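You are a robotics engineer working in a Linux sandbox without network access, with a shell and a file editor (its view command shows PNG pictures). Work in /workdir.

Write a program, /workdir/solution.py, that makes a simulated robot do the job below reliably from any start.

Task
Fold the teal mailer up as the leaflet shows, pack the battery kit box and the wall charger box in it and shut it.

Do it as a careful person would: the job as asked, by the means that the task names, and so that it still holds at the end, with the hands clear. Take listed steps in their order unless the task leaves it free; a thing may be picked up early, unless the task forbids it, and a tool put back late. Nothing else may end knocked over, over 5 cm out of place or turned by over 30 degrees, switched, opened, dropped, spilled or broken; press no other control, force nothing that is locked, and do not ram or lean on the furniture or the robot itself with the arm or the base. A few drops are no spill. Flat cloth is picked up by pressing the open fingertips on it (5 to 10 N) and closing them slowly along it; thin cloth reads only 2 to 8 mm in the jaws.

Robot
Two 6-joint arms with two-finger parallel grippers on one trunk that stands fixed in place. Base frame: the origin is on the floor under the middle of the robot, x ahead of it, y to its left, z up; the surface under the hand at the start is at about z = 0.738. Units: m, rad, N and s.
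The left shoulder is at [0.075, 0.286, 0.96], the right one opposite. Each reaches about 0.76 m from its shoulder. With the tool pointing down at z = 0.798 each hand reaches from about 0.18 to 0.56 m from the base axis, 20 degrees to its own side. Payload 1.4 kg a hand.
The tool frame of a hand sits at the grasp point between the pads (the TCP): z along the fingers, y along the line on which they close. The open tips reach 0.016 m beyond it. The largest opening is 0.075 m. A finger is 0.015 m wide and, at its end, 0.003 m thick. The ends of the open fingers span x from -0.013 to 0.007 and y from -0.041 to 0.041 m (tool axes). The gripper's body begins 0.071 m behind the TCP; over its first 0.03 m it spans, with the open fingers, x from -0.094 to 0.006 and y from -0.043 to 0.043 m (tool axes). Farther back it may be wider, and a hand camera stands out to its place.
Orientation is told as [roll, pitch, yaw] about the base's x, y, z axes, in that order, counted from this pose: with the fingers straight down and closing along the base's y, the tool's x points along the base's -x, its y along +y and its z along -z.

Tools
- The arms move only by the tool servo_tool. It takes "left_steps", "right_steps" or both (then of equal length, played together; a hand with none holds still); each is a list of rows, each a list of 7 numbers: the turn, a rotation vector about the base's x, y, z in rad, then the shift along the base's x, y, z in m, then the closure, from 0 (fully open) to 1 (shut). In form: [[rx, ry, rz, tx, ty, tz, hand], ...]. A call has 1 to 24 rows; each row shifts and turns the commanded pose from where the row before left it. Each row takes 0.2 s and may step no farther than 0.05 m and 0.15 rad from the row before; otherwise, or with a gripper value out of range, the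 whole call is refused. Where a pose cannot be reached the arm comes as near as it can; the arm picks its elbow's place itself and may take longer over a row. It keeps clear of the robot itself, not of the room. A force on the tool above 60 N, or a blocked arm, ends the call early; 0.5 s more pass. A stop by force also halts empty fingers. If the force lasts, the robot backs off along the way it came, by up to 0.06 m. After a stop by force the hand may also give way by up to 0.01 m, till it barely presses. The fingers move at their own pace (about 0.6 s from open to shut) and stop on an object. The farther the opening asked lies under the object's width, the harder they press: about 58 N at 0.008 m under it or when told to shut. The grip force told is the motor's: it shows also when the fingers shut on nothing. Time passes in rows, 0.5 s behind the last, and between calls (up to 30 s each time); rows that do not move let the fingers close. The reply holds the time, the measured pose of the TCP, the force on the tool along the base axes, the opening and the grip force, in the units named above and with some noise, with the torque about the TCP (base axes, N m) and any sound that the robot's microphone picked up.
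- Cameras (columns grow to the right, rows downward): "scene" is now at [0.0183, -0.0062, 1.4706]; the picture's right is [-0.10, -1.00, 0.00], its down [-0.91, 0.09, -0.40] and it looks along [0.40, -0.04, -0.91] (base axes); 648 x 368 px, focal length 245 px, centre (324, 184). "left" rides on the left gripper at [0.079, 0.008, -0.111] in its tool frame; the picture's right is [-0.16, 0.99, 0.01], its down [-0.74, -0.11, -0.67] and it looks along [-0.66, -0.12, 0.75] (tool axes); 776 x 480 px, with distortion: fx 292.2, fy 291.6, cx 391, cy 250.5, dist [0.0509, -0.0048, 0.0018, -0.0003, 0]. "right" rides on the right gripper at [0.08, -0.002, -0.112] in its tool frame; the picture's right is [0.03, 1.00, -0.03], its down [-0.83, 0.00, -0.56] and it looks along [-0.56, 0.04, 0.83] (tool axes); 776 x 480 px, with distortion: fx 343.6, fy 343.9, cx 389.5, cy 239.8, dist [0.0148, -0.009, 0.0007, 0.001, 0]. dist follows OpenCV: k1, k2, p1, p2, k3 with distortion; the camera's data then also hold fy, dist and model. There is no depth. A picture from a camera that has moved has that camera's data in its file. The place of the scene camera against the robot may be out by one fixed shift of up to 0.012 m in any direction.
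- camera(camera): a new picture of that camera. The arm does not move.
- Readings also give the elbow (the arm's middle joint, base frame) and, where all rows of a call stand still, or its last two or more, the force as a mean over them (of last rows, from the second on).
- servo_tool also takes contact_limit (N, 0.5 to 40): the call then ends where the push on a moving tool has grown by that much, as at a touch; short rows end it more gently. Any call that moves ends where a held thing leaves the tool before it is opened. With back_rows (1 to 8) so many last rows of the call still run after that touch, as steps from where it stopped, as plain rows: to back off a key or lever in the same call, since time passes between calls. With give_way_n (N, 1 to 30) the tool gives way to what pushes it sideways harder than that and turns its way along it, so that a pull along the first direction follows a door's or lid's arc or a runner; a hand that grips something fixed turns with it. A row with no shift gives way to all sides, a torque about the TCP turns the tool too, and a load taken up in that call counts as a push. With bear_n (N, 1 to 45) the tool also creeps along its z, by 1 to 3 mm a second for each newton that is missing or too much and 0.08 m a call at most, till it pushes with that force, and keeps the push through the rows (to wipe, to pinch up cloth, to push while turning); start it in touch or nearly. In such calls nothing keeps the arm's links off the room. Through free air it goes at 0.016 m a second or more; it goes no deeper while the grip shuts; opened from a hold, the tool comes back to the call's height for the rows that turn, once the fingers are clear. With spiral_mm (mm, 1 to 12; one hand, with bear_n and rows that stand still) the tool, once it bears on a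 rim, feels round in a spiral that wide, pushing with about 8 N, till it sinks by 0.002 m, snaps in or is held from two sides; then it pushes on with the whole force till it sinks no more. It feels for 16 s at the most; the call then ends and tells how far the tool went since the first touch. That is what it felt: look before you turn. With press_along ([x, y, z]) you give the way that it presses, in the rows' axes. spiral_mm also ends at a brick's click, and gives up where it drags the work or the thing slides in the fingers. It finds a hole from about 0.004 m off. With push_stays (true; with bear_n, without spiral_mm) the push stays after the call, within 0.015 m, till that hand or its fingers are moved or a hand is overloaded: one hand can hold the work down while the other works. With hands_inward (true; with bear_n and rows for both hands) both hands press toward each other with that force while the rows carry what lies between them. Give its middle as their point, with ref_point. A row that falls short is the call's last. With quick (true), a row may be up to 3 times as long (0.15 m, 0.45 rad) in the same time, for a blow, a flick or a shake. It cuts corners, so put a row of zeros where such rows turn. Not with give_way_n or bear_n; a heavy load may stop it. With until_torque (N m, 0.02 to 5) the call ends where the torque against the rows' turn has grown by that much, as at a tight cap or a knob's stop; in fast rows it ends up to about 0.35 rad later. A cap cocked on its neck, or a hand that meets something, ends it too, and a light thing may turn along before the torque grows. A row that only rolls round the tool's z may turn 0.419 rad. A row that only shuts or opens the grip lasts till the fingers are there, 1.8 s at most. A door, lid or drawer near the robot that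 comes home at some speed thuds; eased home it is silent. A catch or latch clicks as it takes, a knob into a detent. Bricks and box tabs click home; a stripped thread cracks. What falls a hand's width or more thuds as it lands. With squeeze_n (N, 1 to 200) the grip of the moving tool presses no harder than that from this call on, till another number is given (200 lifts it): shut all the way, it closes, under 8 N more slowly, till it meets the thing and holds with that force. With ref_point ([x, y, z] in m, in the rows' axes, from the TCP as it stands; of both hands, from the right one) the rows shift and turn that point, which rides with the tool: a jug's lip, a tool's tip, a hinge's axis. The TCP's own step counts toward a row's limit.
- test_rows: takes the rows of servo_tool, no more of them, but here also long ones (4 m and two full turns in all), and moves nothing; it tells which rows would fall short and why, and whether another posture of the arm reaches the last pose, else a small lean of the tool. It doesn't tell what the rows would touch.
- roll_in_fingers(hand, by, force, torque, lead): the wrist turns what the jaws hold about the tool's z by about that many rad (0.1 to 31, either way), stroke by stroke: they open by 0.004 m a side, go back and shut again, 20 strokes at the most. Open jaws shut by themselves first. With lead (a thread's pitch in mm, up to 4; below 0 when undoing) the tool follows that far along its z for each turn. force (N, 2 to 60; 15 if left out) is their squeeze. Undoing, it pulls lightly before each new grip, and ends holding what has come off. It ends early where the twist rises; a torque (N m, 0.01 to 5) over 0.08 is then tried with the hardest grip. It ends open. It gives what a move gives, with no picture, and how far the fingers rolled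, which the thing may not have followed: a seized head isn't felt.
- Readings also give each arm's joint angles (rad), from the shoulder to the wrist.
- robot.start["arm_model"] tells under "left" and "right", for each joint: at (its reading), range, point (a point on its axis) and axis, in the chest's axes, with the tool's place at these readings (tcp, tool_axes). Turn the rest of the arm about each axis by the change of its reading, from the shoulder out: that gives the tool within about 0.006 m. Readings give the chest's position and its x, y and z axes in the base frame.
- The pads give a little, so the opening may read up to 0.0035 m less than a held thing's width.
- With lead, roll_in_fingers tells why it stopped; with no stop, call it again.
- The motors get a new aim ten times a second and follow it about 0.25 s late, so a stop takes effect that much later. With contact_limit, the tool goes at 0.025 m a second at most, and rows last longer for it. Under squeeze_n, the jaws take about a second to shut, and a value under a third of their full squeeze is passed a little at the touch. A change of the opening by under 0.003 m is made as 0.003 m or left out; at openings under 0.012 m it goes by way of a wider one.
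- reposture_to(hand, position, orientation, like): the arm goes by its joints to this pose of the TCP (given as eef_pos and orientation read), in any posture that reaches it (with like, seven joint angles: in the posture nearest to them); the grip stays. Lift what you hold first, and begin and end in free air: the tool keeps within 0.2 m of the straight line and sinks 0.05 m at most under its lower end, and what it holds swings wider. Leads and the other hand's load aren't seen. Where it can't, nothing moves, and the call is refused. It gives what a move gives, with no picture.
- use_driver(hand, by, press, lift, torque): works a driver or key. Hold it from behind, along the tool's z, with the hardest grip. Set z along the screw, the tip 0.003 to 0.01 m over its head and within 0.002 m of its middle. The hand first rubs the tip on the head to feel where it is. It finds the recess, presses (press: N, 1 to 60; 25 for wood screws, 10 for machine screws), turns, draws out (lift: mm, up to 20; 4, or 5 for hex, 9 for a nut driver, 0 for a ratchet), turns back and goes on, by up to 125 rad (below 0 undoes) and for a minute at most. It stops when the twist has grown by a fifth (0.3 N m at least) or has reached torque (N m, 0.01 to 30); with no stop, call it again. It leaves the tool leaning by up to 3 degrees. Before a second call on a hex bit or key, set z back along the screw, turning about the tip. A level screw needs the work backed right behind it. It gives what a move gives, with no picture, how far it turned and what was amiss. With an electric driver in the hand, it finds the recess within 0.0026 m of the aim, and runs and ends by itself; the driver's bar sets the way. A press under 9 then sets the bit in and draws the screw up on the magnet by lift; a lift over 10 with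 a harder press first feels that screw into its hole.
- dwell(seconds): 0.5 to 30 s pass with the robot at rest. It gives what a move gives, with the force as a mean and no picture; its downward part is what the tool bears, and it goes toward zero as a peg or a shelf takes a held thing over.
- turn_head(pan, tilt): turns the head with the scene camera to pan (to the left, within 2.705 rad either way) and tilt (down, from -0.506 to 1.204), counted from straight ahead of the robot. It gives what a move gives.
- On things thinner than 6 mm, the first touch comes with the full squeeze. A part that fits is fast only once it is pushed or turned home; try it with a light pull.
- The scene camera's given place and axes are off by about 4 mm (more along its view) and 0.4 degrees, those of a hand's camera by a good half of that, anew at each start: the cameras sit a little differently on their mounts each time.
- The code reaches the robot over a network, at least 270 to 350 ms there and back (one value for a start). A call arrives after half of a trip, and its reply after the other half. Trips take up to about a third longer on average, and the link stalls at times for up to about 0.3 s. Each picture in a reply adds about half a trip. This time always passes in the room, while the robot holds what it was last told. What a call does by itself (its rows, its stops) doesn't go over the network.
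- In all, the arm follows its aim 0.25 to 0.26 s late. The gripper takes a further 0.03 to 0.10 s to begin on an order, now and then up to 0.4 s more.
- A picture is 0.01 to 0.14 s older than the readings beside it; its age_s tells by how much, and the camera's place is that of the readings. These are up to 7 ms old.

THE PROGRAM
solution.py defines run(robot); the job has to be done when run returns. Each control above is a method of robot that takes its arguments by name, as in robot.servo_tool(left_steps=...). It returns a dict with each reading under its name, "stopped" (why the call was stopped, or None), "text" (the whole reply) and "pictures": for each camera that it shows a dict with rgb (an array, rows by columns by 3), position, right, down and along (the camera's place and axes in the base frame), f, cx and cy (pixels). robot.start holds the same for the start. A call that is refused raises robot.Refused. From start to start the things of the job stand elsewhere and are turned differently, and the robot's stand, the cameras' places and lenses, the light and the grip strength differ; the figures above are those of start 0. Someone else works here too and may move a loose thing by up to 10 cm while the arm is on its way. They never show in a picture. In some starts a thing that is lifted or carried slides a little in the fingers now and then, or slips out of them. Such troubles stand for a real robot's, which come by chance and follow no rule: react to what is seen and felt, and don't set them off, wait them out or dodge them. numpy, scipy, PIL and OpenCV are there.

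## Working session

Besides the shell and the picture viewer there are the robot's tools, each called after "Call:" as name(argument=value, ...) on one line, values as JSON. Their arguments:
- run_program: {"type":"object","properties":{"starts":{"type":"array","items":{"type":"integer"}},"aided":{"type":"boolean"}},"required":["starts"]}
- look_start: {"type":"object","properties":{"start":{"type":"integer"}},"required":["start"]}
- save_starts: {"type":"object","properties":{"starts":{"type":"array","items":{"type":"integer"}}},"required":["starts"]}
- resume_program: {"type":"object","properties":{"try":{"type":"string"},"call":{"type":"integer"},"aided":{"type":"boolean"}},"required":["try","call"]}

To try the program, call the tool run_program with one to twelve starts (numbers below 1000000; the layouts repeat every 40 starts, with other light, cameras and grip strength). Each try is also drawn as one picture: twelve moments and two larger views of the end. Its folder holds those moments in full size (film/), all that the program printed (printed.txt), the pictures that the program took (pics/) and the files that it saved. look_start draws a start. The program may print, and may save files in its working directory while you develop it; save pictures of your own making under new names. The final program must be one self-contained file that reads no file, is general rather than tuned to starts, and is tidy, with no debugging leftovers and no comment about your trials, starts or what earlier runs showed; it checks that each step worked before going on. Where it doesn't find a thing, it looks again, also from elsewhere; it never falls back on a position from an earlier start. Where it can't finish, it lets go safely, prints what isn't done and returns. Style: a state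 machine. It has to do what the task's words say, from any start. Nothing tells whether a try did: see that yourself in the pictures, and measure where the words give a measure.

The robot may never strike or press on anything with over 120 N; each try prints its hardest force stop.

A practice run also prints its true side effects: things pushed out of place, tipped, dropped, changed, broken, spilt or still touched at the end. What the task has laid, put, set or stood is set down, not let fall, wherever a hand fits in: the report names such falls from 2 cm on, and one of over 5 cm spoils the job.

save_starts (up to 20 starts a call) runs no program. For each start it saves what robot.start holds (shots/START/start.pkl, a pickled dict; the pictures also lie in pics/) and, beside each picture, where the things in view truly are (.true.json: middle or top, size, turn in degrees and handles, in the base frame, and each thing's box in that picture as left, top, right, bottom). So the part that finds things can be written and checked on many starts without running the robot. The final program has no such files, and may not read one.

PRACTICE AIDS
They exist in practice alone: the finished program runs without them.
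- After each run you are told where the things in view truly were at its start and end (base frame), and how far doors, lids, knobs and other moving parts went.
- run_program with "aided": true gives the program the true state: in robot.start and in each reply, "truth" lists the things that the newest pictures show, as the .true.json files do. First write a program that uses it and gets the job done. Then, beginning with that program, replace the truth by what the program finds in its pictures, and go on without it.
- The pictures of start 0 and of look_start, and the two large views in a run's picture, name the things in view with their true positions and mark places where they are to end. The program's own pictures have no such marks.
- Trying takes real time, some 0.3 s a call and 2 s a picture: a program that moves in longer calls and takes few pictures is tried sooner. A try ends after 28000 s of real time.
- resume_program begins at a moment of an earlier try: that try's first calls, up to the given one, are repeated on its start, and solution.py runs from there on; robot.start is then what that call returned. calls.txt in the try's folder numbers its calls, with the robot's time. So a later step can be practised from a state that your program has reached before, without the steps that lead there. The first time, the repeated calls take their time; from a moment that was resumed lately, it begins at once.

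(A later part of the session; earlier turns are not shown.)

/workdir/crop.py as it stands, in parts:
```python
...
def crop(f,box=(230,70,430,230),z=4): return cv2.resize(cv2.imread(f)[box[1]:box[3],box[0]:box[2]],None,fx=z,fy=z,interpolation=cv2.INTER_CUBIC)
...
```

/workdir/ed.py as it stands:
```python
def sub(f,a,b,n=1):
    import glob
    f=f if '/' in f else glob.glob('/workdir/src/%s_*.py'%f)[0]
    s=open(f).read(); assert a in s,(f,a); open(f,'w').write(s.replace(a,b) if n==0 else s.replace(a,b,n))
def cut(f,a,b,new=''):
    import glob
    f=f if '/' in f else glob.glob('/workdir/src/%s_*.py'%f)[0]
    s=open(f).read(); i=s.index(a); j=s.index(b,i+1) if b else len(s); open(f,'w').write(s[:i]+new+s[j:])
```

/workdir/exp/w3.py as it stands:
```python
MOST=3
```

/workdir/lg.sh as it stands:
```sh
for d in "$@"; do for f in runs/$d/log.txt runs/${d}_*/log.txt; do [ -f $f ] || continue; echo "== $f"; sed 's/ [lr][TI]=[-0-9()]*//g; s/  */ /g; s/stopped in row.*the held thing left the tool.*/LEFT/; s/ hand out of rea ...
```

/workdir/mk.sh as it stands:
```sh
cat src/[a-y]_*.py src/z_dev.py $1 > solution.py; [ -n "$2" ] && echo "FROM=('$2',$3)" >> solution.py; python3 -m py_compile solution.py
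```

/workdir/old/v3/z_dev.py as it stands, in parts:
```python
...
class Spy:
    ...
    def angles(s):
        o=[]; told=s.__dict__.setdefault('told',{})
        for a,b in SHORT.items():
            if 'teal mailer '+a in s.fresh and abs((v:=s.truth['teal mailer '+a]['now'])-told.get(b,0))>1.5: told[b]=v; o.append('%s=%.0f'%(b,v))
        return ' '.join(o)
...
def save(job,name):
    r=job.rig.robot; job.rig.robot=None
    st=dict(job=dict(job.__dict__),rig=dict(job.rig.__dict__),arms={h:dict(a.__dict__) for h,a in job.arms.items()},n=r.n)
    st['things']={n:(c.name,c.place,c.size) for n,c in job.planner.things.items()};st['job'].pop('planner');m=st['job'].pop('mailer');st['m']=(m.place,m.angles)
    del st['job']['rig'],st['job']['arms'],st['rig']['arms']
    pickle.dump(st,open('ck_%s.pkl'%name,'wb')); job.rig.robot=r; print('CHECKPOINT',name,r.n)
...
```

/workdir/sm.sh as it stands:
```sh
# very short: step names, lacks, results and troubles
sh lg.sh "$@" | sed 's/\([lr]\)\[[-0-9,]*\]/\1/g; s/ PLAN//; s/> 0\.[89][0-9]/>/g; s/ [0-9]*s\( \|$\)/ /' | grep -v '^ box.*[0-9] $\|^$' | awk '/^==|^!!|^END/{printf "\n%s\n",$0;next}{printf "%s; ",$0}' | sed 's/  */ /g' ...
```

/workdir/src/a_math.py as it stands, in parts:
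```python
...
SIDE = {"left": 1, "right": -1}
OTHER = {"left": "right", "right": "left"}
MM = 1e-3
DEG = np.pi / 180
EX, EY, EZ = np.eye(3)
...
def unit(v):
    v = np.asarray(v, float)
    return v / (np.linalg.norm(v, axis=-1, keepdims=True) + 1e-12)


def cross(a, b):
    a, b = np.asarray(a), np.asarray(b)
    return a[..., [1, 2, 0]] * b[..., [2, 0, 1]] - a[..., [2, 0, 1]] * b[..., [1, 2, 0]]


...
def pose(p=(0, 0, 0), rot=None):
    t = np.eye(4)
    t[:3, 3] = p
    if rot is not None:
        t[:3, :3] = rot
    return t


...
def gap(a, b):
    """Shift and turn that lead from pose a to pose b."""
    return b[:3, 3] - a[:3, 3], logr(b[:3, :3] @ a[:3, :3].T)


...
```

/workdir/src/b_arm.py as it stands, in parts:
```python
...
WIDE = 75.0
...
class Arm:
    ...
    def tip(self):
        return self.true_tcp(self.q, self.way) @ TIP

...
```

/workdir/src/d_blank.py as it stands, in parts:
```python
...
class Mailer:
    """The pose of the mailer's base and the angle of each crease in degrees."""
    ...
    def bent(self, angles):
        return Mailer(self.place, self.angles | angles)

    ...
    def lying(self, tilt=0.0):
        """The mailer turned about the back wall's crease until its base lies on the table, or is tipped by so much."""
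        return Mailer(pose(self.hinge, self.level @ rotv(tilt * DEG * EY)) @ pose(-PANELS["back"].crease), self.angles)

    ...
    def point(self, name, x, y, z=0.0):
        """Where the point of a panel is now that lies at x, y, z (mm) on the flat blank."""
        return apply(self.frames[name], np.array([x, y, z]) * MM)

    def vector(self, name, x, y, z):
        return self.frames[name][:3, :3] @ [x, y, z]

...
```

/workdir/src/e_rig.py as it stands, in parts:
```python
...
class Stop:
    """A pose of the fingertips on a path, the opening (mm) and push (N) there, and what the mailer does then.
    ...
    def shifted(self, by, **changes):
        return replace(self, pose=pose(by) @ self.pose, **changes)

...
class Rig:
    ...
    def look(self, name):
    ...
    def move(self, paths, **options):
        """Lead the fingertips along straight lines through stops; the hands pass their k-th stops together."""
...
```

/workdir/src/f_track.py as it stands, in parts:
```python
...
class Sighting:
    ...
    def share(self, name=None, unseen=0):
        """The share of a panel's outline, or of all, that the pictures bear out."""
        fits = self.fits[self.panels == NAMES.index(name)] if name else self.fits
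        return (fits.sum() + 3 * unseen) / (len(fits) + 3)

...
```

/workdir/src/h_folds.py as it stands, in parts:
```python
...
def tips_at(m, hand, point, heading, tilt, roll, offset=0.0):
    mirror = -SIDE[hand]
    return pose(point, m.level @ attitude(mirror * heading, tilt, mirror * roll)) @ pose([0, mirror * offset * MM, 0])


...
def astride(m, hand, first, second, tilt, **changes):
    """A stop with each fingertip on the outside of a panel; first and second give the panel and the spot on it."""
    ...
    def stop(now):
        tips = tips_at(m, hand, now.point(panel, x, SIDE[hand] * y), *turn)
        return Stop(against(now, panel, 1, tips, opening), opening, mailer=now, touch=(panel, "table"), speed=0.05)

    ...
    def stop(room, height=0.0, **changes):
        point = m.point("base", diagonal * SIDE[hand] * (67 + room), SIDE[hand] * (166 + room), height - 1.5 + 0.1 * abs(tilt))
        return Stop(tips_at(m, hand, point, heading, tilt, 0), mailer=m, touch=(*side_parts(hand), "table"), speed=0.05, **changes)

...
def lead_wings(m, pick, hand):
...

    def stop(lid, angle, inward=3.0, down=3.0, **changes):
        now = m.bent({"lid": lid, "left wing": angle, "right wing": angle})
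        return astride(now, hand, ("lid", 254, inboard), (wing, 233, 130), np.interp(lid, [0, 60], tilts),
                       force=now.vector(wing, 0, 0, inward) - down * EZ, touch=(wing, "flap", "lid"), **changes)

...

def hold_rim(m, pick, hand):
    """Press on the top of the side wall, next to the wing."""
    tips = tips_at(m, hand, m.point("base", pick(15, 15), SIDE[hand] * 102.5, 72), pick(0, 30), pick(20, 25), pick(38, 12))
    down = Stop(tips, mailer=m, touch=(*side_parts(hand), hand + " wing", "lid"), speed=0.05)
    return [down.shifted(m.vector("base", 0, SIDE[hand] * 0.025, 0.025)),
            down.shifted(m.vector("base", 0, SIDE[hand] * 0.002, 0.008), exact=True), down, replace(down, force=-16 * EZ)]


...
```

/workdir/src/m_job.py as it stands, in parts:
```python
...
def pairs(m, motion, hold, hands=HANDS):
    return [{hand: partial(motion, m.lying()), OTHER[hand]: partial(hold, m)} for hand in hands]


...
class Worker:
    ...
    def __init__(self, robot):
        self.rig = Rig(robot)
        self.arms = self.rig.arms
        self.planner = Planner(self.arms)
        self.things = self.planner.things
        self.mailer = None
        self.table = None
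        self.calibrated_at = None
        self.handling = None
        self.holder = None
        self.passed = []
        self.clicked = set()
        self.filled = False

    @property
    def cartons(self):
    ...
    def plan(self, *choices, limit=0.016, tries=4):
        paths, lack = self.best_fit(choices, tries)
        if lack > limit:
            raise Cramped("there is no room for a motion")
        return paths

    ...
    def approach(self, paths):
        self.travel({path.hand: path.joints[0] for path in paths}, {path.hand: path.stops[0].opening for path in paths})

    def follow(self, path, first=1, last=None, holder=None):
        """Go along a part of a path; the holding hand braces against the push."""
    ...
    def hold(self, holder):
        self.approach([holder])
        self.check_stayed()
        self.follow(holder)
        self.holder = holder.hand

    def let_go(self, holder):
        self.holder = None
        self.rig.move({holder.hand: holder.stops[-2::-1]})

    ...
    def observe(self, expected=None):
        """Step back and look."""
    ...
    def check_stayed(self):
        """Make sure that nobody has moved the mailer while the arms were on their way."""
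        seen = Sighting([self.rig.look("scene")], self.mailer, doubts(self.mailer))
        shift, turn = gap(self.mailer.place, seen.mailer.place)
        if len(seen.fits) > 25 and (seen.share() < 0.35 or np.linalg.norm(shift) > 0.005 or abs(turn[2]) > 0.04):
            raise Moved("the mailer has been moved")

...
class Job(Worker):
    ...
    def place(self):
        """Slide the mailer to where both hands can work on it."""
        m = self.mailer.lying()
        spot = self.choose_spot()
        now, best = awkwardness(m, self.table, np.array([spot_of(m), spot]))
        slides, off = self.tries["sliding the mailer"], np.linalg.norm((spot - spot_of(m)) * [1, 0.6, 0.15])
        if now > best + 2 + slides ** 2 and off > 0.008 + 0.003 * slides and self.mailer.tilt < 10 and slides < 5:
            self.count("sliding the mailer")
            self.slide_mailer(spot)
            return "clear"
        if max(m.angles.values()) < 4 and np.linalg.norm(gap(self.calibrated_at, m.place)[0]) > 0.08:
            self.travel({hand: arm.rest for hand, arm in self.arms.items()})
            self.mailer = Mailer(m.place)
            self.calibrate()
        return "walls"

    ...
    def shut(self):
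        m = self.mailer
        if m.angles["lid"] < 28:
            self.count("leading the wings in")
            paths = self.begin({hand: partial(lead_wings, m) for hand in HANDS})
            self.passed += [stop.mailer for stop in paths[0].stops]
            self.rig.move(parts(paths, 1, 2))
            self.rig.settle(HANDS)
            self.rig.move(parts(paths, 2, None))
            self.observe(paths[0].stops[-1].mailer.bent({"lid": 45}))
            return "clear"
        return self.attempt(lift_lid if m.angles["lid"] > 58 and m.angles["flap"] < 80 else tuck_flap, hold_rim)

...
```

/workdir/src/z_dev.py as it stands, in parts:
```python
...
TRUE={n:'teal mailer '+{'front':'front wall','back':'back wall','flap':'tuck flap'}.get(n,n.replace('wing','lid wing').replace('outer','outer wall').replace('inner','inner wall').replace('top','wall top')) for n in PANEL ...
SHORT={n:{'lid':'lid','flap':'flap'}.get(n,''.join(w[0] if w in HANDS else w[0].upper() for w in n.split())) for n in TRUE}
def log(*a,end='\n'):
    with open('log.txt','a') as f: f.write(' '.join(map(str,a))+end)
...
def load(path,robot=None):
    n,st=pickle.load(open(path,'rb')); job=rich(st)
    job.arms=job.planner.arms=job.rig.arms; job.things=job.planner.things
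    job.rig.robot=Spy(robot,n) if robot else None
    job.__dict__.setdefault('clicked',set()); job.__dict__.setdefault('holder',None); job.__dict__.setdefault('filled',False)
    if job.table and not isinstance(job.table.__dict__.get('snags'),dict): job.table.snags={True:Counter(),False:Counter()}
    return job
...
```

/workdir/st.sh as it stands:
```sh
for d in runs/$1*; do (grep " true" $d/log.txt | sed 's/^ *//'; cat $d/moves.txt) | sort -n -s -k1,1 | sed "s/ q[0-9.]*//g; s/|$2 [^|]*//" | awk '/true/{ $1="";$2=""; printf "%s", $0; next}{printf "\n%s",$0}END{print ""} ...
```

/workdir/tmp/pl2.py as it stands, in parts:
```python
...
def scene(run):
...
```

Call:
resume_program(try="111_start70", call=501, aided=true)

```text
start 70: the program ran to its end; ended at 1275 s after 35 calls; force stops 0; side effects: none; picture: runs/126_start70/film.png
truly, at the start (base frame, m): teal mailer middle [0.459, 0.14, 0.734], turned -60.0 degrees; battery kit box middle [0.452, -0.095, 0.742], turned -143.0 degrees; teal mailer inside top [0.462, 0.142, 0.736], turned -60.0 degrees; wall charger box middle [0.628, -0.125, 0.745], turned 99.0 degrees; teal mailer left front ear middle [0.305, 0.208, 0.734], turned to -0.0 degrees (shut 90.0, open 0.0); teal mailer left outer wall middle [0.388, 0.265, 0.734], turned to 0.0 degrees (shut 90.0, open 0.0); teal mailer front wall middle [0.371, 0.09, 0.734], turned to 0.0 degrees (shut 90.0, open 0.0); teal mailer left wall top middle [0.369, 0.297, 0.734], turned to 0.0 degrees (shut 90.0, open 0.0); teal mailer left inner wall middle [0.35, 0.33, 0.734], turned to 0.0 degrees (shut 90.0, open 0.0); teal mailer left back ear middle [0.478, 0.307, 0.734], turned to 0.0 degrees (shut 90.0, open 0.0); teal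 mailer back wall middle [0.546, 0.191, 0.734], turned to -0.0 degrees (shut 90.0, open 0.0); teal mailer right front ear middle [0.439, -0.026, 0.734], turned to -0.0 degrees (shut 90.0, open 0.0); teal mailer right outer wall middle [0.53, 0.016, 0.734], turned to 0.0 degrees (shut 90.0, open 0.0); teal mailer left lid wing middle [0.573, 0.347, 0.734], turned to 0.0 degrees (shut 90.0, open 0.0); teal mailer right wall top middle [0.548, -0.017, 0.734], turned to 0.0 degrees (shut 90.0, open 0.0); teal mailer right back ear middle [0.612, 0.073, 0.734], turned to 0.0 degrees (shut 90.0, open 0.0)
truly, at the end (base frame, m): teal mailer middle [0.387, 0.078, 0.734], turned -91.0 degrees; battery kit box middle [0.399, 0.108, 0.745], turned 178.0 degrees; teal mailer inside top [0.391, 0.078, 0.736], turned -91.0 degrees; wall charger box middle [0.392, 0.035, 0.748], turned 0.0 degrees; teal mailer left lid wing middle [0.398, 0.177, 0.847], turned to 85.6 degrees (shut 90.0, open 0.0); teal mailer right lid wing middle [0.393, -0.021, 0.847], turned to 85.0 degrees (shut 90.0, open 0.0); teal mailer tuck flap middle [0.355, 0.079, 0.906], turned to 75.0 degrees (shut 90.0, open 0.0); teal mailer lid middle [0.419, 0.077, 0.859], turned to 30.0 degrees (shut 90.0, open 0.0); teal mailer left wall top middle [0.39, 0.183, 0.803], turned to 92.8 degrees (shut 90.0, open 0.0); teal mailer right wall top middle [0.384, -0.027, 0.803], turned to 91.3 degrees (shut 90.0, open 0.0); teal mailer left outer wall middle [0.39, 0.187, 0.769], turned to 89.6 degrees (shut 90.0, open 0.0); teal mailer left inner wall middle [0.39, 0.18, 0.769], turned to 86.6 degrees (shut 90.0, open 0.0); teal mailer right outer wall middle [0.384, -0.03, 0.769], turned to 89.6 degrees (shut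 90.0, open 0.0); teal mailer right inner wall middle [0.384, -0.023, 0.769], turned to 88.1 degrees (shut 90.0, open 0.0); teal mailer back wall middle [0.453, 0.077, 0.769], turned to 91.1 degrees (shut 90.0, open 0.0); teal mailer front wall middle [0.32, 0.08, 0.769], turned to 89.5 degrees (shut 90.0, open 0.0)
truly, parts that move: teal mailer left front ear turns from 90 (shut) to 0 (open) degrees: -0 at the start, -27.3 to 157.9 on the way, 89.6 at the end; teal mailer left outer wall turns from 90 (shut) to 0 (open) degrees: 0 at the start, -3.7 to 90.4 on the way, 89.6 at the end; teal mailer front wall turns from 90 (shut) to 0 (open) degrees: 0 at the start, 0 to 146.6 on the way, 89.5 at the end; teal mailer left wall top turns from 90 (shut) to 0 (open) degrees: 0 at the start, -0.4 to 94.7 on the way, 92.8 at the end; teal mailer left inner wall turns from 90 (shut) to 0 (open) degrees: 0 at the start, 0 to 119.2 on the way, 86.6 at the end; teal mailer left back ear turns from 90 (shut) to 0 (open) degrees: 0 at the start, -11.7 to 156.7 on the way, 89.6 at the end; teal mailer back wall turns from 90 (shut) to 0 (open) degrees: -0 at the start, -0 to 143.1 on the way, 91.1 at the end; teal mailer right front ear turns from 90 (shut) to 0 (open) degrees: -0 at the start, -27.3 to 158.1 on the way, 89.6 at the end
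```

```bash
cd /workdir && sh st.sh 126 x; ls runs/126*/pics
```

```text
507 |l 64,97,188 e2.3,-0.7,3.2 F-0,1,2 p0,0,0 w66.0 |r 62,-98,185 e0.7,0.7,0.1 F-0,-2,1 p0,0,0 w65.6  lI=87
512 |l 61,89,176 e-0.4,-0.8,-1.1 F1,0,1 p0,0,0 w66.0 |r 63,-90,180 e1.6,-0.2,2.6 F-4,-3,-1 p0,0,0 w65.6  lI=87
514 |l 41,88,165 e-10.8,2.0,-11.6 F3,1,1 p-0,-1,-3 w58.1 |r 42,-91,161 e-9.7,-5.2,-15.3 F3,1,1 p-0,1,-3 w57.5  lid=4 lW=72 lI=87 rW=70
516 |l 33,82,164 e-9.6,1.2,-10.7 F4,2,0 p1,-3,-3 w48.6 |r 35,-86,161 e-7.1,-4.7,-13.5 F3,-0,2 p1,3,-3 w48.6  lid=6 lW=100 lI=87 rW=96
518 |l 9,82,157 e-8.5,1.1,-9.0 F2,1,2 p1,-3,-3 w48.6 |r 11,-87,155 e-6.1,-6.1,-10.9 F2,-1,1 p1,3,-3 w48.6  lid=18 lW=97 lI=87 rW=91
520 |l -14,82,142 e-8.3,1.7,-8.7 F2,1,1 p1,-3,-3 w51.3 |r -9,-85,139 e-3.4,-5.3,-11.6 F2,-1,0 p1,3,-3 w48.6  lid=32 lW=95 lI=87 rW=91
522 |l -30,79,122 e-6.0,-0.2,-7.1 F0,1,4 p0,-3,-3 w50.7 |r -27,-82,119 e-3.5,-2.7,-10.1 F0,-1,2 p0,3,-3 w51.0  lid=44 lW=95 lI=87 rW=91
524 |l -41,78,100 e-4.3,-0.5,-4.0 F-2,0,2 p0,-3,-3 w50.7 |r -37,-81,96 e-0.6,-2.3,-7.3 F-2,-2,2 p0,3,-3 w51.3  lid=44 lW=95 lI=87 rW=91
526 |l -34,82,110 e1.8,-0.8,6.9 F1,0,-0 p0,0,0 w54.7 |r -30,-82,108 e4.4,2.0,5.2 F0,-2,-2 p0,0,0 w55.1  lid=50 lW=88 lI=87 rW=88
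528 |l -37,112,136 e-0.2,0.9,1.8 F2,-1,-1 p0,0,0 w54.7 |r -35,-111,136 e2.0,0.6,1.8 F3,2,-1 p0,0,0 w55.1  lid=50 lW=87 lI=87 rW=87
559_scene.json
559_scene.png
564_scene.json
564_scene.png
566_scene.json
566_scene.png
571_scene.json
571_scene.png
573_scene.json
573_scene.png
575_scene.json
575_scene.png
577_scene.json
577_scene.png
579_scene.json
579_scene.png
581_scene.json
581_scene.png
583_scene.json
583_scene.png
585_scene.json
585_scene.png
587_scene.json
587_scene.png
592_left.json
592_left.png
593_right.json
593_right.png
594_scene.json
594_scene.png
```

```bash
cd /workdir && python3 - <<'E'
from PIL import Image
fs=[571,573,575,577,579,581,583,585]
W=Image.new('RGB',(4*330,2*330))
for k,f in enumerate(fs):
    W.paste(Image.open(f'runs/126_start70/pics/{f}_scene.png').crop((262,105,372,215)).resize((330,330),Image.BICUBIC).point(lambda v:min(255,v*1.6)),(k%4*330,k//4*330))
W.save('tmp/a.png')
E
```

```text
(no output)
```

View /workdir/tmp/a.png

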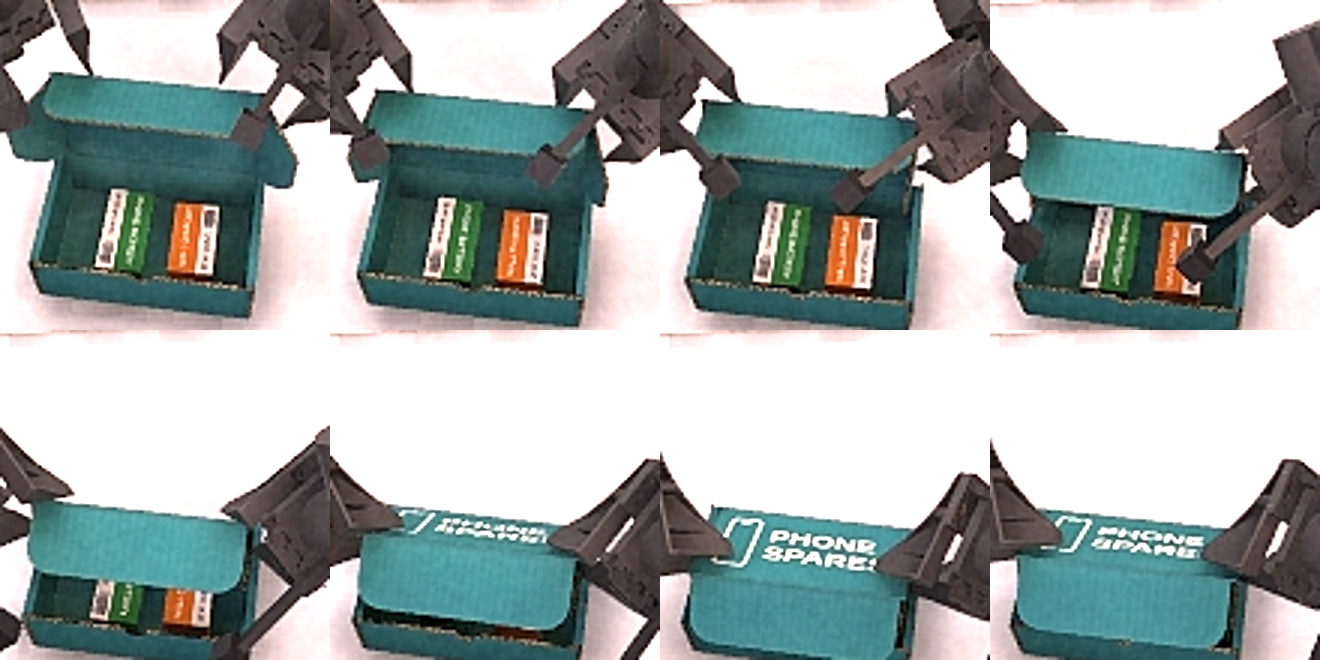

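```bash
cd /workdir && cat > tmp/e.py <<'E'
from ed import *
cut('h','''    def stop(lid, angle, inward=3.0, down=3.0, **changes):''','''def hold_rim''','''    def stop(lid, angle, inward=3.0, down=3.0):
        now = m.bent({"lid": lid, "left wing": angle, "right wing": angle})
        return astride(now, hand, ("lid", 254, inboard), (wing, 233, np.interp(lid, [55, 74], [130, 110])), np.interp(lid, [0, 60], tilts),
                       force=now.vector(wing, 0, 0, inward) - down * EZ, touch=(wing, "flap", "lid"))

    lid, away = m.angles["lid"], m.vector("base", 0, SIDE[hand], 1)
    first, last = stop(lid, m.angles[wing], 0, 0), stop(62, 89, 0, 0)
    return [first.shifted(0.025 * away), first.shifted(0.008 * away, exact=True), first, stop(lid + 3, 80, 1.5, 0.5),
            stop(lid + 8, 102, 3, 2), stop(22, 102), stop(36, 102), stop(55, 100), stop(74, 93, 1, 2.5), last,
            last.shifted(0.03 * away)]


''')
sub('m','''        if len(seen.fits) > 25 and (seen.share() < 0.35 or np.linalg.norm(shift) > 0.005 or abs(turn[2]) > 0.04):
            raise''','''        if len(seen.fits) > 25 and (seen.share() < 0.35 or max(np.linalg.norm(shift), abs(turn[2]) / 8) > self.leeway):
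            self.leeway += 0.003
            raise''')
sub('m','''        self.filled = False
''','''        self.filled = False
        self.leeway = 0.005
''')
sub('m','''        if now > best + 2 + slides ** 2 and off > 0.008 + 0.003 * slides and self.mailer.tilt < 10 and slides < 5:
''','''        fragile = self.mailer.tilt > 10 or (self.filled and m.angles["lid"] > 25 and not self.tries["tuck flap"])
        if now > best + 2 + slides ** 2 and off > 0.008 + 0.003 * slides and slides < 5 and not fragile:
''')
sub('m','''        if m.angles["lid"] < 28:''','''        if m.angles["lid"] < 25:''')
sub('z',"job.__dict__.setdefault('filled',False)","job.__dict__.setdefault('filled',False); job.__dict__.setdefault('leeway',0.005)")
E
python3 - < tmp/e.py; sed -n '/^def lead_wings/,/^def hold_rim/p' src/h_folds.py | tail -8; sh mk.sh exp/w3.py 111_start70 501
```

```text
    lid, away = m.angles["lid"], m.vector("base", 0, SIDE[hand], 1)
    first, last = stop(lid, m.angles[wing], 0, 0), stop(62, 89, 0, 0)
    return [first.shifted(0.025 * away), first.shifted(0.008 * away, exact=True), first, stop(lid + 3, 80, 1.5, 0.5),
            stop(lid + 8, 102, 3, 2), stop(22, 102), stop(36, 102), stop(55, 100), stop(74, 93, 1, 2.5), last,
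            last.shifted(0.03 * away)]


def hold_rim(m, pick, hand):
```

Call:
resume_program(try="111_start70", call=501, aided=true)

```text
start 70: the program ran to its end; ended at 1322 s after 47 calls; force stops 0; side effects: none; picture: runs/127_start70/film.png
truly, at the start (base frame, m): teal mailer middle [0.459, 0.14, 0.734], turned -60.0 degrees; battery kit box middle [0.452, -0.095, 0.742], turned -143.0 degrees; teal mailer inside top [0.462, 0.142, 0.736], turned -60.0 degrees; wall charger box middle [0.628, -0.125, 0.745], turned 99.0 degrees; teal mailer left front ear middle [0.305, 0.208, 0.734], turned to -0.0 degrees (shut 90.0, open 0.0); teal mailer left outer wall middle [0.388, 0.265, 0.734], turned to 0.0 degrees (shut 90.0, open 0.0); teal mailer front wall middle [0.371, 0.09, 0.734], turned to 0.0 degrees (shut 90.0, open 0.0); teal mailer left wall top middle [0.369, 0.297, 0.734], turned to 0.0 degrees (shut 90.0, open 0.0); teal mailer left inner wall middle [0.35, 0.33, 0.734], turned to 0.0 degrees (shut 90.0, open 0.0); teal mailer left back ear middle [0.478, 0.307, 0.734], turned to 0.0 degrees (shut 90.0, open 0.0); teal mailer back wall middle [0.546, 0.191, 0.734], turned to -0.0 degrees (shut 90.0, open 0.0); teal mailer right front ear middle [0.439, -0.026, 0.734], turned to -0.0 degrees (shut 90.0, open 0.0); teal mailer right outer wall middle [0.53, 0.016, 0.734], turned to 0.0 degrees (shut 90.0, open 0.0); teal mailer left lid wing middle [0.573, 0.347, 0.734], turned to 0.0 degrees (shut 90.0, open 0.0); teal mailer right wall top middle [0.548, -0.017, 0.734], turned to 0.0 degrees (shut 90.0, open 0.0); teal mailer right back ear middle [0.612, 0.073, 0.734], turned to 0.0 degrees (shut 90.0, open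 0.0)
truly, at the end (base frame, m): yellow cloth middle [0.337, 0.645, 0.751], its own corners [[0.414, 0.68, 0.739], [0.382, 0.606, 0.735], [0.26, 0.602, 0.734], [0.27, 0.743, 0.736]], 29% lying open; teal mailer left wall top middle [0.407, 0.182, 0.803], turned to 93.8 degrees (shut 90.0, open 0.0); teal mailer left outer wall middle [0.407, 0.185, 0.769], turned to 89.7 degrees (shut 90.0, open 0.0); teal mailer left inner wall middle [0.407, 0.178, 0.769], turned to 86.6 degrees (shut 90.0, open 0.0); teal mailer left lid wing middle [0.407, 0.174, 0.775], turned to 88.1 degrees (shut 90.0, open 0.0); camera module middle [0.599, -0.343, 0.75], turned -45.0 degrees; camera module middle [0.632, -0.376, 0.75], turned -45.0 degrees
truly, parts that move: teal mailer left front ear turns from 90 (shut) to 0 (open) degrees: -0 at the start, -0 to 89.6 on the way, 89.6 at the end; teal mailer left outer wall turns from 90 (shut) to 0 (open) degrees: 0 at the start, 0 to 90.4 on the way, 89.7 at the end; teal mailer front wall turns from 90 (shut) to 0 (open) degrees: 0 at the start, 0 to 89.5 on the way, 89.2 at the end; teal mailer left wall top turns from 90 (shut) to 0 (open) degrees: 0 at the start, 0 to 93.8 on the way, 93.8 at the end; teal mailer left inner wall turns from 90 (shut) to 0 (open) degrees: 0 at the start, 0 to 86.6 on the way, 86.6 at the end; teal mailer left back ear turns from 90 (shut) to 0 (open) degrees: 0 at the start, 0 to 89.6 on the way, 89.6 at the end; teal mailer back wall turns from 90 (shut) to 0 (open) degrees: -0 at the start, -0 to 91.1 on the way, 91.1 at the end; teal mailer right front ear turns from 90 (shut) to 0 (open) degrees: -0 at the start, -0 to 89.6 on the way, 89.6 at the end
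```

```bash
cd /workdir && sh lg.sh 127; echo "MOST=2; UNTIL=lambda job: job.state=='sides'" > exp/w4.py;  sh mk.sh exp/w4.py 111_start49 278
```

```text
== runs/127_start70/log.txt

resumed /workdir/runs/111_start70/ck_0501_.pkl
501 PLAN lead_wings l[62,10,34] r[61,8,34] > 0.74 @401,82/-1.4 lid=36 lW=88 rW=86
519 PLAN tuck_flap r[10,25] l[15,0,20,38] > 0.80 lid=94(91) flap=95(89)
END done 548 real 137 cpu 6
```

Call:
resume_program(try="111_start49", call=278, aided=true)

```text
start 49: the program ran to its end; ended at 794 s after 33 calls; force stops 0; side effects: none; picture: runs/128_start49/film.png
truly, at the start (base frame, m): teal mailer middle [0.447, 0.158, 0.743], turned -133.0 degrees; battery kit box middle [0.364, -0.176, 0.751], turned -142.0 degrees; teal mailer inside top [0.45, 0.156, 0.745], turned -133.0 degrees; wall charger box middle [0.612, -0.173, 0.755], turned 112.0 degrees; teal mailer front wall middle [0.374, 0.227, 0.743], turned to 0.0 degrees (shut 90.0, open 0.0); teal mailer right front ear middle [0.282, 0.129, 0.743], turned to -0.0 degrees (shut 90.0, open 0.0); teal mailer right outer wall middle [0.349, 0.054, 0.743], turned to 0.0 degrees (shut 90.0, open 0.0); teal mailer right wall top middle [0.323, 0.027, 0.743], turned to 0.0 degrees (shut 90.0, open 0.0); teal mailer right inner wall middle [0.297, 0.0, 0.743], turned to 0.0 degrees (shut 90.0, open 0.0); teal mailer back wall middle [0.521, 0.089, 0.743], turned to -0.0 degrees (shut 90.0, open 0.0); teal mailer left front ear middle [0.467, 0.325, 0.743], turned to -0.0 degrees (shut 90.0, open 0.0); teal mailer right back ear middle [0.427, -0.008, 0.743], turned to 0.0 degrees (shut 90.0, open 0.0); lens ring middle [0.426, -0.456, 0.756], turned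 -125.0 degrees; teal mailer left outer wall middle [0.545, 0.262, 0.743], turned to 0.0 degrees (shut 90.0, open 0.0); lens ring middle [0.452, -0.418, 0.756], turned -125.0 degrees; loudspeaker middle [0.464, -0.488, 0.758], turned -125.0 degrees
truly, at the end (base frame, m): teal mailer middle [0.427, 0.088, 0.743], turned -90.0 degrees; battery kit box middle [0.321, -0.318, 0.751], turned 120.0 degrees; teal mailer inside top [0.431, 0.088, 0.745], turned -90.0 degrees; wall charger box middle [0.324, -0.44, 0.755], turned -90.0 degrees; teal mailer left lid wing middle [0.543, 0.21, 0.869], turned to 1.2 degrees (shut 90.0, open 0.0); teal mailer right lid wing middle [0.541, -0.036, 0.869], turned to 1.3 degrees (shut 90.0, open 0.0); teal mailer tuck flap middle [0.571, 0.087, 0.959], turned to -0.0 degrees (shut 90.0, open 0.0); teal mailer lid middle [0.542, 0.087, 0.868], turned to 7.8 degrees (shut 90.0, open 0.0); teal mailer left back ear middle [0.481, 0.195, 0.786], turned to 85.5 degrees (shut 90.0, open 0.0); teal mailer right back ear middle [0.48, -0.023, 0.786], turned to 79.7 degrees (shut 90.0, open 0.0); teal mailer left front ear middle [0.388, 0.196, 0.779], turned to 84.6 degrees (shut 90.0, open 0.0); teal mailer right front ear middle [0.386, -0.019, 0.779], turned to 84.6 degrees (shut 90.0, open 0.0); teal mailer left outer wall middle [0.428, 0.231, 0.743], turned to 0.0 degrees (shut 90.0, open 0.0); teal mailer left wall top middle [0.428, 0.269, 0.743], turned to 0.0 degrees (shut 90.0, open 0.0); teal mailer right outer wall middle [0.426, -0.055, 0.743], turned to 0.3 degrees (shut 90.0, open 0.0); teal mailer right wall top middle [0.425, -0.093, 0.744], turned to -0.0 degrees (shut 90.0, open 0.0)
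truly, parts that move: teal mailer front wall turns from 90 (shut) to 0 (open) degrees: 0 at the start, 0 to 149.6 on the way, 84.8 at the end; teal mailer right front ear turns from 90 (shut) to 0 (open) degrees: -0 at the start, -36.6 to 157.9 on the way, 84.6 at the end; teal mailer right outer wall turns from 90 (shut) to 0 (open) degrees: 0 at the start, -2 to 1.8 on the way, 0.3 at the end; teal mailer right wall top turns from 90 (shut) to 0 (open) degrees: 0 at the start, -0.4 to 0.6 on the way, -0 at the end; teal mailer right inner wall turns from 90 (shut) to 0 (open) degrees: 0 at the start, 0 to 0.9 on the way, 0.2 at the end; teal mailer back wall turns from 90 (shut) to 0 (open) degrees: -0 at the start, -0 to 148.2 on the way, 64.8 at the end; teal mailer left front ear turns from 90 (shut) to 0 (open) degrees: -0 at the start, -39.2 to 157.9 on the way, 84.6 at the end; teal mailer right back ear turns from 90 (shut) to 0 (open) degrees: 0 at the start, -26.6 to 153.5 on the way, 79.7 at the end
```

```bash
cd /workdir && sh lg.sh 128
```

```text
== runs/128_start49/log.txt

resumed /workdir/runs/111_start49/ck_0278_.pkl
278 PLAN crease_back_ear r[-2,8,59,-15,17,62,-15,47,17,52,27,-42,15] l[0,200,85,35] > 0.89 B=65 rBE=80
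293 PLAN twist_front_ear r[0,15] l[0,200,85,35] > 0.87 rFE=84
END sides 311 real 111 cpu 7
```

```bash
cd /workdir && sh sm.sh 111_start58 | cut -c1-420 | head -8; sed -n '/def lead/,/def learn_lag/p' src/b_arm.py; grep -n "FINGER\b" -A4 src/b_arm.py | head -30; cat > exp/t1.py <<'E'
MOST=1; UNTIL=lambda job: True
def lift2(m,hand,y,tilt,roll,yaw,share,hard,more,angles,down=3):
    finger=-1; axle=m.point("base",66.4,y,-1); span=m.point('front',-135.5,y,-1)-axle; radius,out=np.linalg.norm(span),unit(span)
    def stop(angle,inward=0.,upward=0.,opening=59.,speed=.05,**c):
        ray,lift=(np.cos(a*DEG)*out+np.sin(a*DEG)*EZ for a in (angle,angle+90))
        tips=tips_at(m,hand,axle+radius*ray+0.1*abs(tilt)*MM*EZ,90-yaw*finger,tilt,(roll-share*angle)*finger,29.5*finger)
        return Stop(tips,opening,upward*lift-inward*ray,m,speed=speed,**c)
    d=stop(0,opening=WIDE)
    return [d.shifted(.03*EZ),d.shifted(.01*EZ,exact=True),d.shifted(.001*EZ),stop(0,0,-2),stop(0,hard,-down,pause=1)],[stop(1,hard,1,speed=.02)]+[stop(a,hard+more*a,min(2.1,.8+a/10)) for a in angles],axle,out
def SETUP(job):
    S=job.rig.robot
    for v in VAR:
        work,holder=job.plan(*pairs(job.mailer,lift_front,hold_back_middle,HH))
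        job.hold(holder); job.approach([work]); h=work.hand; arm=job.arms[h]; ho=job.arms[OTHER[h]]; h0=ho.tip[:3,3]
        a,b,axle,out=lift2(job.mailer.lying(),h,SIDE[h]*work.values[0],*v,range(4,23,3))
        job.follow(replace(work,stops=a),holder=holder); log(v)
        for s in a[-1:]+b:
            job.rig.move({h:[s]}); job.rig.look('scene'); p=(arm.tip@pose([0,-SIDE[h]*29.5*MM,0]))[:3,3]-axle; e=np.linalg.norm(gap(arm.tip,arm.goal)[0])/MM
            log('   r%.1f a%.1f lat%.1f F%.1f,%.1f h%.1f'%(np.hypot(p@out,p[2])/MM,np.arctan2(p[2],p@out)/DEG,np.cross(out,p)[2]/MM,arm.force@out,arm.force[2],(ho.tip[:3,3]-h0)@out/MM),*['%s%.0f'%(SHORT[n],S.truth[TRUE[n]]['now']) for n in ('back','front') if S.truth[TRUE[n]]['n']==S.n])
            if e>18: break
        job.rig.move({h:[replace(s,force=(0,0,0))]+[replace(b[0],force=(0,0,0))]*int(e<=18)+[a[0]]}); job.let_go(holder)
        job.observe()
        job.mailer=Mailer(job.mailer.lying().place)
HH=['left']
VAR=[(20,5,20,0,6,0),(20,5,20,0,6,0.3),(20,5,20,-1,6,0)]
E
sh mk.sh exp/t1.py 111_start58 233
```

```text
== runs/111_start58/log.txt
 [84] LEFT; 
!! clear: LEFT > 0.75 F=78
 box w 407,-107 138 was 405,-106 0 > 0.79 F=-1; [115] LEFT; 
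!! clear: LEFT > F=76
 box w 410,-103 140 was 407,-105 0 > F=-0; 
!! clear: the wall charger box has been moved > F=77
 box w 484,-96 140 was 411,-100 -40 > 0.79 F=-0; 181 drag l r > @337,65/-24.6; 233 lift_front l r > B=-0; 252 lift_front l r > B=-0; 271 drag l r > @341,111/-33.2; 287 lift_front l r > @345,112/-34.6 B=-1; 304 drag l r > @345,81/-31.4; 319 lift_front l r > B=-0; 336 drag l r > @340,89/-34.6; 350 drag l r > @344,111/-34.4; 363 lift_front l r; 
    def lead(self, q, push, at=(0, 0, 0)):
        tcp, points, axes = self.chain(q)
        return cross(axes, apply(tcp @ TIP, at) - points) @ push / STIFFNESS

    def compliance(self):
        return np.array([self.jacobian(self.goal_q)[1][:3] @ self.lead(self.goal_q, axis) for axis in np.eye(3)]).T

    def row_to(self, q):
        """The aim and opening for a servo row; the aim leads the joints by their lag, so that they come to rest at q."""
        self.way = np.clip(self.way + (q - self.goal_q) / 0.003, -1, 1)
        self.goal_q = q
        lead = (self.lag_terms(q) * self.lag).sum(1) + self.trim + self.lead(q, self.push, self.push_at)
        self.aim_q = np.clip(q + lead, self.low + 0.01, self.high - 0.01)
        return self.chain(self.aim_q)[0], self.opening

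    def learn_lag(self):
33:FINGER = finger_balls()
34-PALM = np.array([(x, y, -97, 11) for x in np.linspace(-83, -5, 5) for y in np.linspace(-37, 37, 5)]
35-                + [(-44, 0, z, 30) for z in range(-125, -190, -15)] + [(-80, 0, -114, 17)]) * MM
36-DECK = np.array([[-0.2, -0.45, 0.795], [0.15, 0.45, 0.855]])
37-SHOULDER = {hand: np.array([0.06, 0.3 * side]) for hand, side in SIDE.items()}
--
43:    finger = FINGER + [0, opening / 2 * MM, 0, 0]
44-    return np.vstack([finger, finger * [1, -1, 1, 1]])
45-
46-
47-def carry(t, balls):
```

Call:
resume_program(try="111_start58", call=233, aided=true)

```text
start 58: the program ran to its end; ended at 599 s after 82 calls; force stops 0; side effects: none; picture: runs/129_start58/film.png
truly, at the start (base frame, m): teal mailer middle [0.28, 0.157, 0.733], turned -101.0 degrees; battery kit box middle [0.293, -0.167, 0.74], turned 106.0 degrees; teal mailer inside top [0.284, 0.156, 0.735], turned -101.0 degrees; wall charger box middle [0.395, -0.107, 0.745], turned 139.0 degrees; teal mailer left back ear middle [0.403, 0.271, 0.733], turned to 0.0 degrees (shut 90.0, open 0.0); teal mailer left outer wall middle [0.307, 0.298, 0.733], turned to 0.0 degrees (shut 90.0, open 0.0); lens ring middle [0.436, -0.417, 0.747], turned -83.0 degrees; teal mailer left wall top middle [0.314, 0.335, 0.733], turned to 0.0 degrees (shut 90.0, open 0.0); lens ring middle [0.431, -0.368, 0.747], turned -83.0 degrees; teal mailer back wall middle [0.379, 0.138, 0.733], turned to -0.0 degrees (shut 90.0, open 0.0); teal mailer left inner wall middle [0.321, 0.371, 0.733], turned to 0.0 degrees (shut 90.0, open 0.0); loudspeaker middle [0.487, -0.415, 0.749], turned -83.0 degrees; teal mailer left lid wing middle [0.501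, 0.24, 0.733], turned to 0.0 degrees (shut 90.0, open 0.0); teal mailer left front ear middle [0.207, 0.309, 0.733], turned to -0.0 degrees (shut 90.0, open 0.0); camera module middle [0.424, -0.308, 0.749], turned -83.0 degrees; teal mailer lid middle [0.477, 0.119, 0.733], turned to -0.0 degrees (shut 90.0, open 0.0)
truly, at the end (base frame, m): teal mailer middle [0.328, 0.067, 0.733], turned -114.0 degrees; battery kit box middle [0.33, -0.377, 0.74], turned -90.0 degrees; teal mailer inside top [0.332, 0.065, 0.735], turned -114.0 degrees; wall charger box middle [0.352, -0.497, 0.745], turned 90.0 degrees; teal mailer right back ear middle [0.364, -0.097, 0.733], turned to 0.0 degrees (shut 90.0, open 0.0); teal mailer right outer wall middle [0.269, -0.064, 0.733], turned to 0.0 degrees (shut 90.0, open 0.0); teal mailer left front ear middle [0.292, 0.231, 0.733], turned to 0.0 degrees (shut 90.0, open 0.0); teal mailer left outer wall middle [0.386, 0.197, 0.733], turned to -0.0 degrees (shut 90.0, open 0.0); teal mailer right wall top middle [0.254, -0.098, 0.733], turned to 0.0 degrees (shut 90.0, open 0.0); teal mailer left wall top middle [0.402, 0.232, 0.733], turned to 0.0 degrees (shut 90.0, open 0.0); teal mailer right inner wall middle [0.239, -0.132, 0.733], turned to 0.0 degrees (shut 90.0, open 0.0); teal mailer left inner wall middle [0.417, 0.266, 0.733], turned to 0.0 degrees (shut 90.0, open 0.0); teal mailer right lid wing middle [0.461, -0.128, 0.733], turned to 0.1 degrees (shut 90.0, open 0.0); teal mailer front wall middle [0.236, 0.108, 0.733], turned to 0.0 degrees (shut 90.0, open 0.0); teal mailer back wall middle [0.42, 0.025, 0.733], turned to -0.0 degrees (shut 90.0, open 0.0); teal mailer left back ear middle [0.474, 0.149, 0.733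], turned to 0.0 degrees (shut 90.0, open 0.0)
truly, parts that move: teal mailer left back ear turns from 90 (shut) to 0 (open) degrees: 0 at the start, 0 to 0 on the way, 0 at the end; teal mailer left outer wall turns from 90 (shut) to 0 (open) degrees: 0 at the start, 0 to 0 on the way, -0 at the end; teal mailer left wall top turns from 90 (shut) to 0 (open) degrees: 0 at the start, 0 to 0 on the way, 0 at the end; teal mailer back wall turns from 90 (shut) to 0 (open) degrees: -0 at the start, -0 to -0 on the way, -0 at the end; teal mailer left inner wall turns from 90 (shut) to 0 (open) degrees: 0 at the start, 0 to 0 on the way, 0 at the end; teal mailer left lid wing turns from 90 (shut) to 0 (open) degrees: 0 at the start, 0 to 0.1 on the way, 0.1 at the end; teal mailer left front ear turns from 90 (shut) to 0 (open) degrees: -0 at the start, -0 to -0 on the way, 0 at the end; teal mailer lid turns from 90 (shut) to 0 (open) degrees: -0 at the start, -0 to -0 on the way, 0 at the end
```

```bash
cd /workdir && cat runs/129*/log.txt
```

```text
resumed /workdir/runs/111_start58/ck_0233_.pkl
233 PLAN lift_front l[84,107,24]D3@2 r[106,40,92,-9,1]  1s
   [240] left hand out of reach, approached as far as the arm can: row 3 (row 3: the arm would meet the robot's body; s
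   [241] left hand out of reach, approached as far as the arm can: row 1 (row 1: the arm would meet the robot's body; s
   [242] left hand out of reach, approached as far as the arm can: row 1 (row 1: the arm would meet the robot's body; s
   [243] left hand out of reach, approached as far as the arm can: row 1 (row 1: the arm would meet the robot's body; s
   [244] left hand out of reach, approached as far as the arm can: row 1 (row 1: the arm would meet the robot's body; s
   [245] left hand out of reach, approached as far as the arm can: row 1 (row 1: the arm would meet the robot's body; s
   [246] left hand out of reach, approached as far as the arm can: row 1 (row 1: the arm would meet the robot's body; s
(20, 5, 20, 0, 6, 0)
   r187.2 a0.2 lat-1.0 F6.6,29.6 h0.9 B-0 F-0
   r187.6 a0.2 lat-0.7 F8.0,15.6 h0.9 B-0 F-0
   r146.9 a2.5 lat1.0 F0.3,-2.0 h1.0 B-0 F-0
 263 saw 0.88   0s
263 PLAN lift_front l[84,107,24] r[106,40,92,-9,1]  2s
   [269] left hand out of reach, approached as far as the arm can: row 3 (row 3: the arm would meet the robot's body; s
   [270] left hand out of reach, approached as far as the arm can: row 1 (row 1: the arm would meet the robot's body; s
   [271] left hand out of reach, approached as far as the arm can: row 1 (row 1: the arm would meet the robot's body; s
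   [272] left hand out of reach, approached as far as the arm can: row 1 (row 1: the arm would meet the robot's body; s
   [273] left hand out of reach, approached as far as the arm can: row 1 (row 1: the arm would meet the robot's body; s
   [274] left hand out of reach, approached as far as the arm can: row 1 (row 1: the arm would meet the robot's body; s
   [275] left hand out of reach, approached as far as the arm can: row 1 (row 1: the arm would meet the robot's body; s
(20, 5, 20, 0, 6, 0.3)
   r147.9 a0.6 lat1.0 F0.3,0.7 h0.4 B-0 F-0
   [279] left hand out of reach, approached as far as the arm can: row 2 (row 2: the arm would meet the robot's body; s
   [280] left hand out of reach, approached as far as the arm can: row 1 (row 1: the arm would meet the robot's body; s
   [281] left hand out of reach, approached as far as the arm can: row 1 (row 1: the arm would meet the robot's body; s
   [282] left hand out of reach, approached as far as the arm can: row 1 (row 1: the arm would meet the robot's body; s
 291 saw 0.87   0s
291 PLAN lift_front l[84,107,23]D3@2 r[106,39,91,-9,3]  2s
   [300] left hand out of reach, approached as far as the arm can: row 1 (row 1: the arm would meet the robot's body; s
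   [301] left hand out of reach, approached as far as the arm can: row 1 (row 1: the arm would meet the robot's body; s
   [302] left hand out of reach, approached as far as the arm can: row 1 (row 1: the arm would meet the robot's body; s
(20, 5, 20, -1, 6, 0)
   r146.7 a3.6 lat3.9 F2.5,0.5 h0.1 B-0 F0
 315 saw 0.88   0s
END walls 315 real 151 cpu 8
```

```bash
cd /workdir && ls runs/129*/pics | grep 'scene.png' | tr '\n' ' '; python3 - <<'E'
from PIL import Image
import glob
fs=sorted(glob.glob('runs/129*/pics/*scene.png'))
W=Image.new('RGB',(2*600,400))
for k,f in enumerate([fs[-1],fs[1]]):
    W.paste(Image.open(f).crop((170,70,470,270)).resize((600,400),Image.BICUBIC),(k*600,0))
W.save('tmp/a.png')
E
```

```text
278_scene.png 292_scene.png 294_scene.png 296_scene.png 306_scene.png 308_scene.png 321_scene.png 334_scene.png 336_scene.png 348_scene.png 358_scene.png 
```

View /workdir/tmp/a.png

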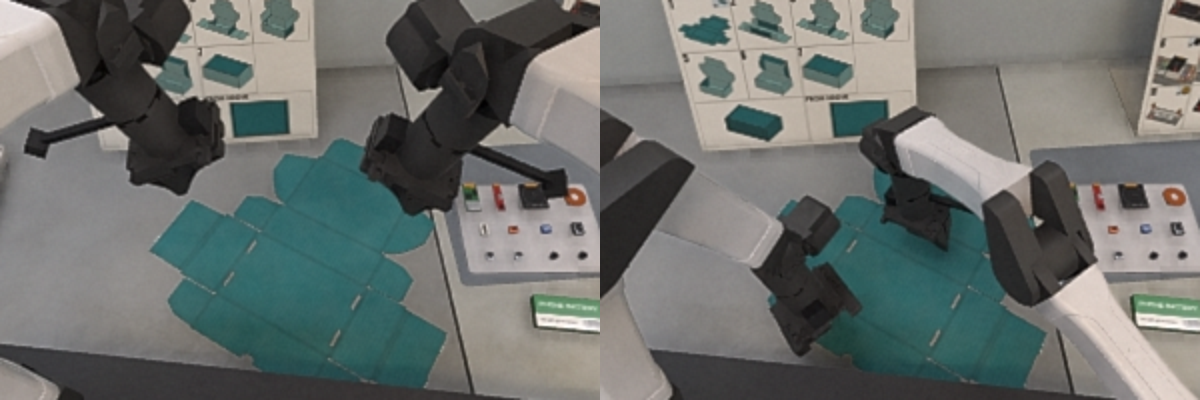

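```bash
cd /workdir && sed -i 's/^VAR=.*/VAR=[(24,5,15,0,6,0),(24,5,15,0,6,0.3),(24,5,15,-1,6,0),(24,5,4,-1,6,0.15)]/' exp/t1.py; sh mk.sh exp/t1.py 111_start58 233
```

```text
(no output)
```

Call:
resume_program(try="111_start58", call=233, aided=true)

```text
start 58: the program ran to its end; ended at 650 s after 119 calls; force stops 0; side effects: none; picture: runs/130_start58/film.png
truly, at the start (base frame, m): teal mailer middle [0.28, 0.157, 0.733], turned -101.0 degrees; battery kit box middle [0.293, -0.167, 0.74], turned 106.0 degrees; teal mailer inside top [0.284, 0.156, 0.735], turned -101.0 degrees; wall charger box middle [0.395, -0.107, 0.745], turned 139.0 degrees; teal mailer left back ear middle [0.403, 0.271, 0.733], turned to 0.0 degrees (shut 90.0, open 0.0); teal mailer left outer wall middle [0.307, 0.298, 0.733], turned to 0.0 degrees (shut 90.0, open 0.0); lens ring middle [0.436, -0.417, 0.747], turned -83.0 degrees; teal mailer left wall top middle [0.314, 0.335, 0.733], turned to 0.0 degrees (shut 90.0, open 0.0); lens ring middle [0.431, -0.368, 0.747], turned -83.0 degrees; teal mailer back wall middle [0.379, 0.138, 0.733], turned to -0.0 degrees (shut 90.0, open 0.0); teal mailer left inner wall middle [0.321, 0.371, 0.733], turned to 0.0 degrees (shut 90.0, open 0.0); loudspeaker middle [0.487, -0.415, 0.749], turned -83.0 degrees; teal mailer left lid wing middle [0.501, 0.24, 0.733], turned to 0.0 degrees (shut 90.0, open 0.0); teal mailer left front ear middle [0.207, 0.309, 0.733], turned to -0.0 degrees (shut 90.0, open 0.0); camera module middle [0.424, -0.308, 0.749], turned -83.0 degrees; teal mailer lid middle [0.477, 0.119, 0.733], turned to -0.0 degrees (shut 90.0, open 0.0)
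truly, at the end (base frame, m): teal mailer middle [0.329, 0.068, 0.733], turned -115.0 degrees; battery kit box middle [0.33, -0.377, 0.74], turned -90.0 degrees; teal mailer inside top [0.332, 0.066, 0.735], turned -115.0 degrees; wall charger box middle [0.352, -0.497, 0.745], turned 90.0 degrees; teal mailer right back ear middle [0.363, -0.097, 0.733], turned to 0.1 degrees (shut 90.0, open 0.0); teal mailer left front ear middle [0.294, 0.232, 0.733], turned to -0.0 degrees (shut 90.0, open 0.0); teal mailer left outer wall middle [0.388, 0.198, 0.733], turned to 0.1 degrees (shut 90.0, open 0.0); teal mailer right outer wall middle [0.269, -0.062, 0.733], turned to 0.1 degrees (shut 90.0, open 0.0); teal mailer right wall top middle [0.253, -0.097, 0.733], turned to -0.1 degrees (shut 90.0, open 0.0); teal mailer left wall top middle [0.404, 0.232, 0.733], turned to -0.1 degrees (shut 90.0, open 0.0); teal mailer right inner wall middle [0.238, -0.131, 0.733], turned to -0.1 degrees (shut 90.0, open 0.0); teal mailer left inner wall middle [0.42, 0.266, 0.733], turned to -0.0 degrees (shut 90.0, open 0.0); teal mailer front wall middle [0.237, 0.11, 0.733], turned to -0.2 degrees (shut 90.0, open 0.0); teal mailer right lid wing middle [0.461, -0.128, 0.733], turned to 0.1 degrees (shut 90.0, open 0.0); teal mailer back wall middle [0.421, 0.025, 0.733], turned to 0.1 degrees (shut 90.0, open 0.0); teal mailer left back ear middle [0.476, 0.149, 0.733], turned to 0.0 degrees (shut 90.0, open 0.0)
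truly, parts that move: teal mailer left back ear turns from 90 (shut) to 0 (open) degrees: 0 at the start, 0 to 0 on the way, 0 at the end; teal mailer left outer wall turns from 90 (shut) to 0 (open) degrees: 0 at the start, 0 to 1.4 on the way, 0.1 at the end; teal mailer left wall top turns from 90 (shut) to 0 (open) degrees: 0 at the start, -0.1 to 0 on the way, -0.1 at the end; teal mailer back wall turns from 90 (shut) to 0 (open) degrees: -0 at the start, -0 to 13.4 on the way, 0.1 at the end; teal mailer left inner wall turns from 90 (shut) to 0 (open) degrees: 0 at the start, 0 to 0 on the way, -0 at the end; teal mailer left lid wing turns from 90 (shut) to 0 (open) degrees: 0 at the start, 0 to 0.1 on the way, 0.1 at the end; teal mailer left front ear turns from 90 (shut) to 0 (open) degrees: -0 at the start, -0.2 to -0 on the way, -0 at the end; teal mailer lid turns from 90 (shut) to 0 (open) degrees: -0 at the start, -0 to 0.1 on the way, 0 at the end
```

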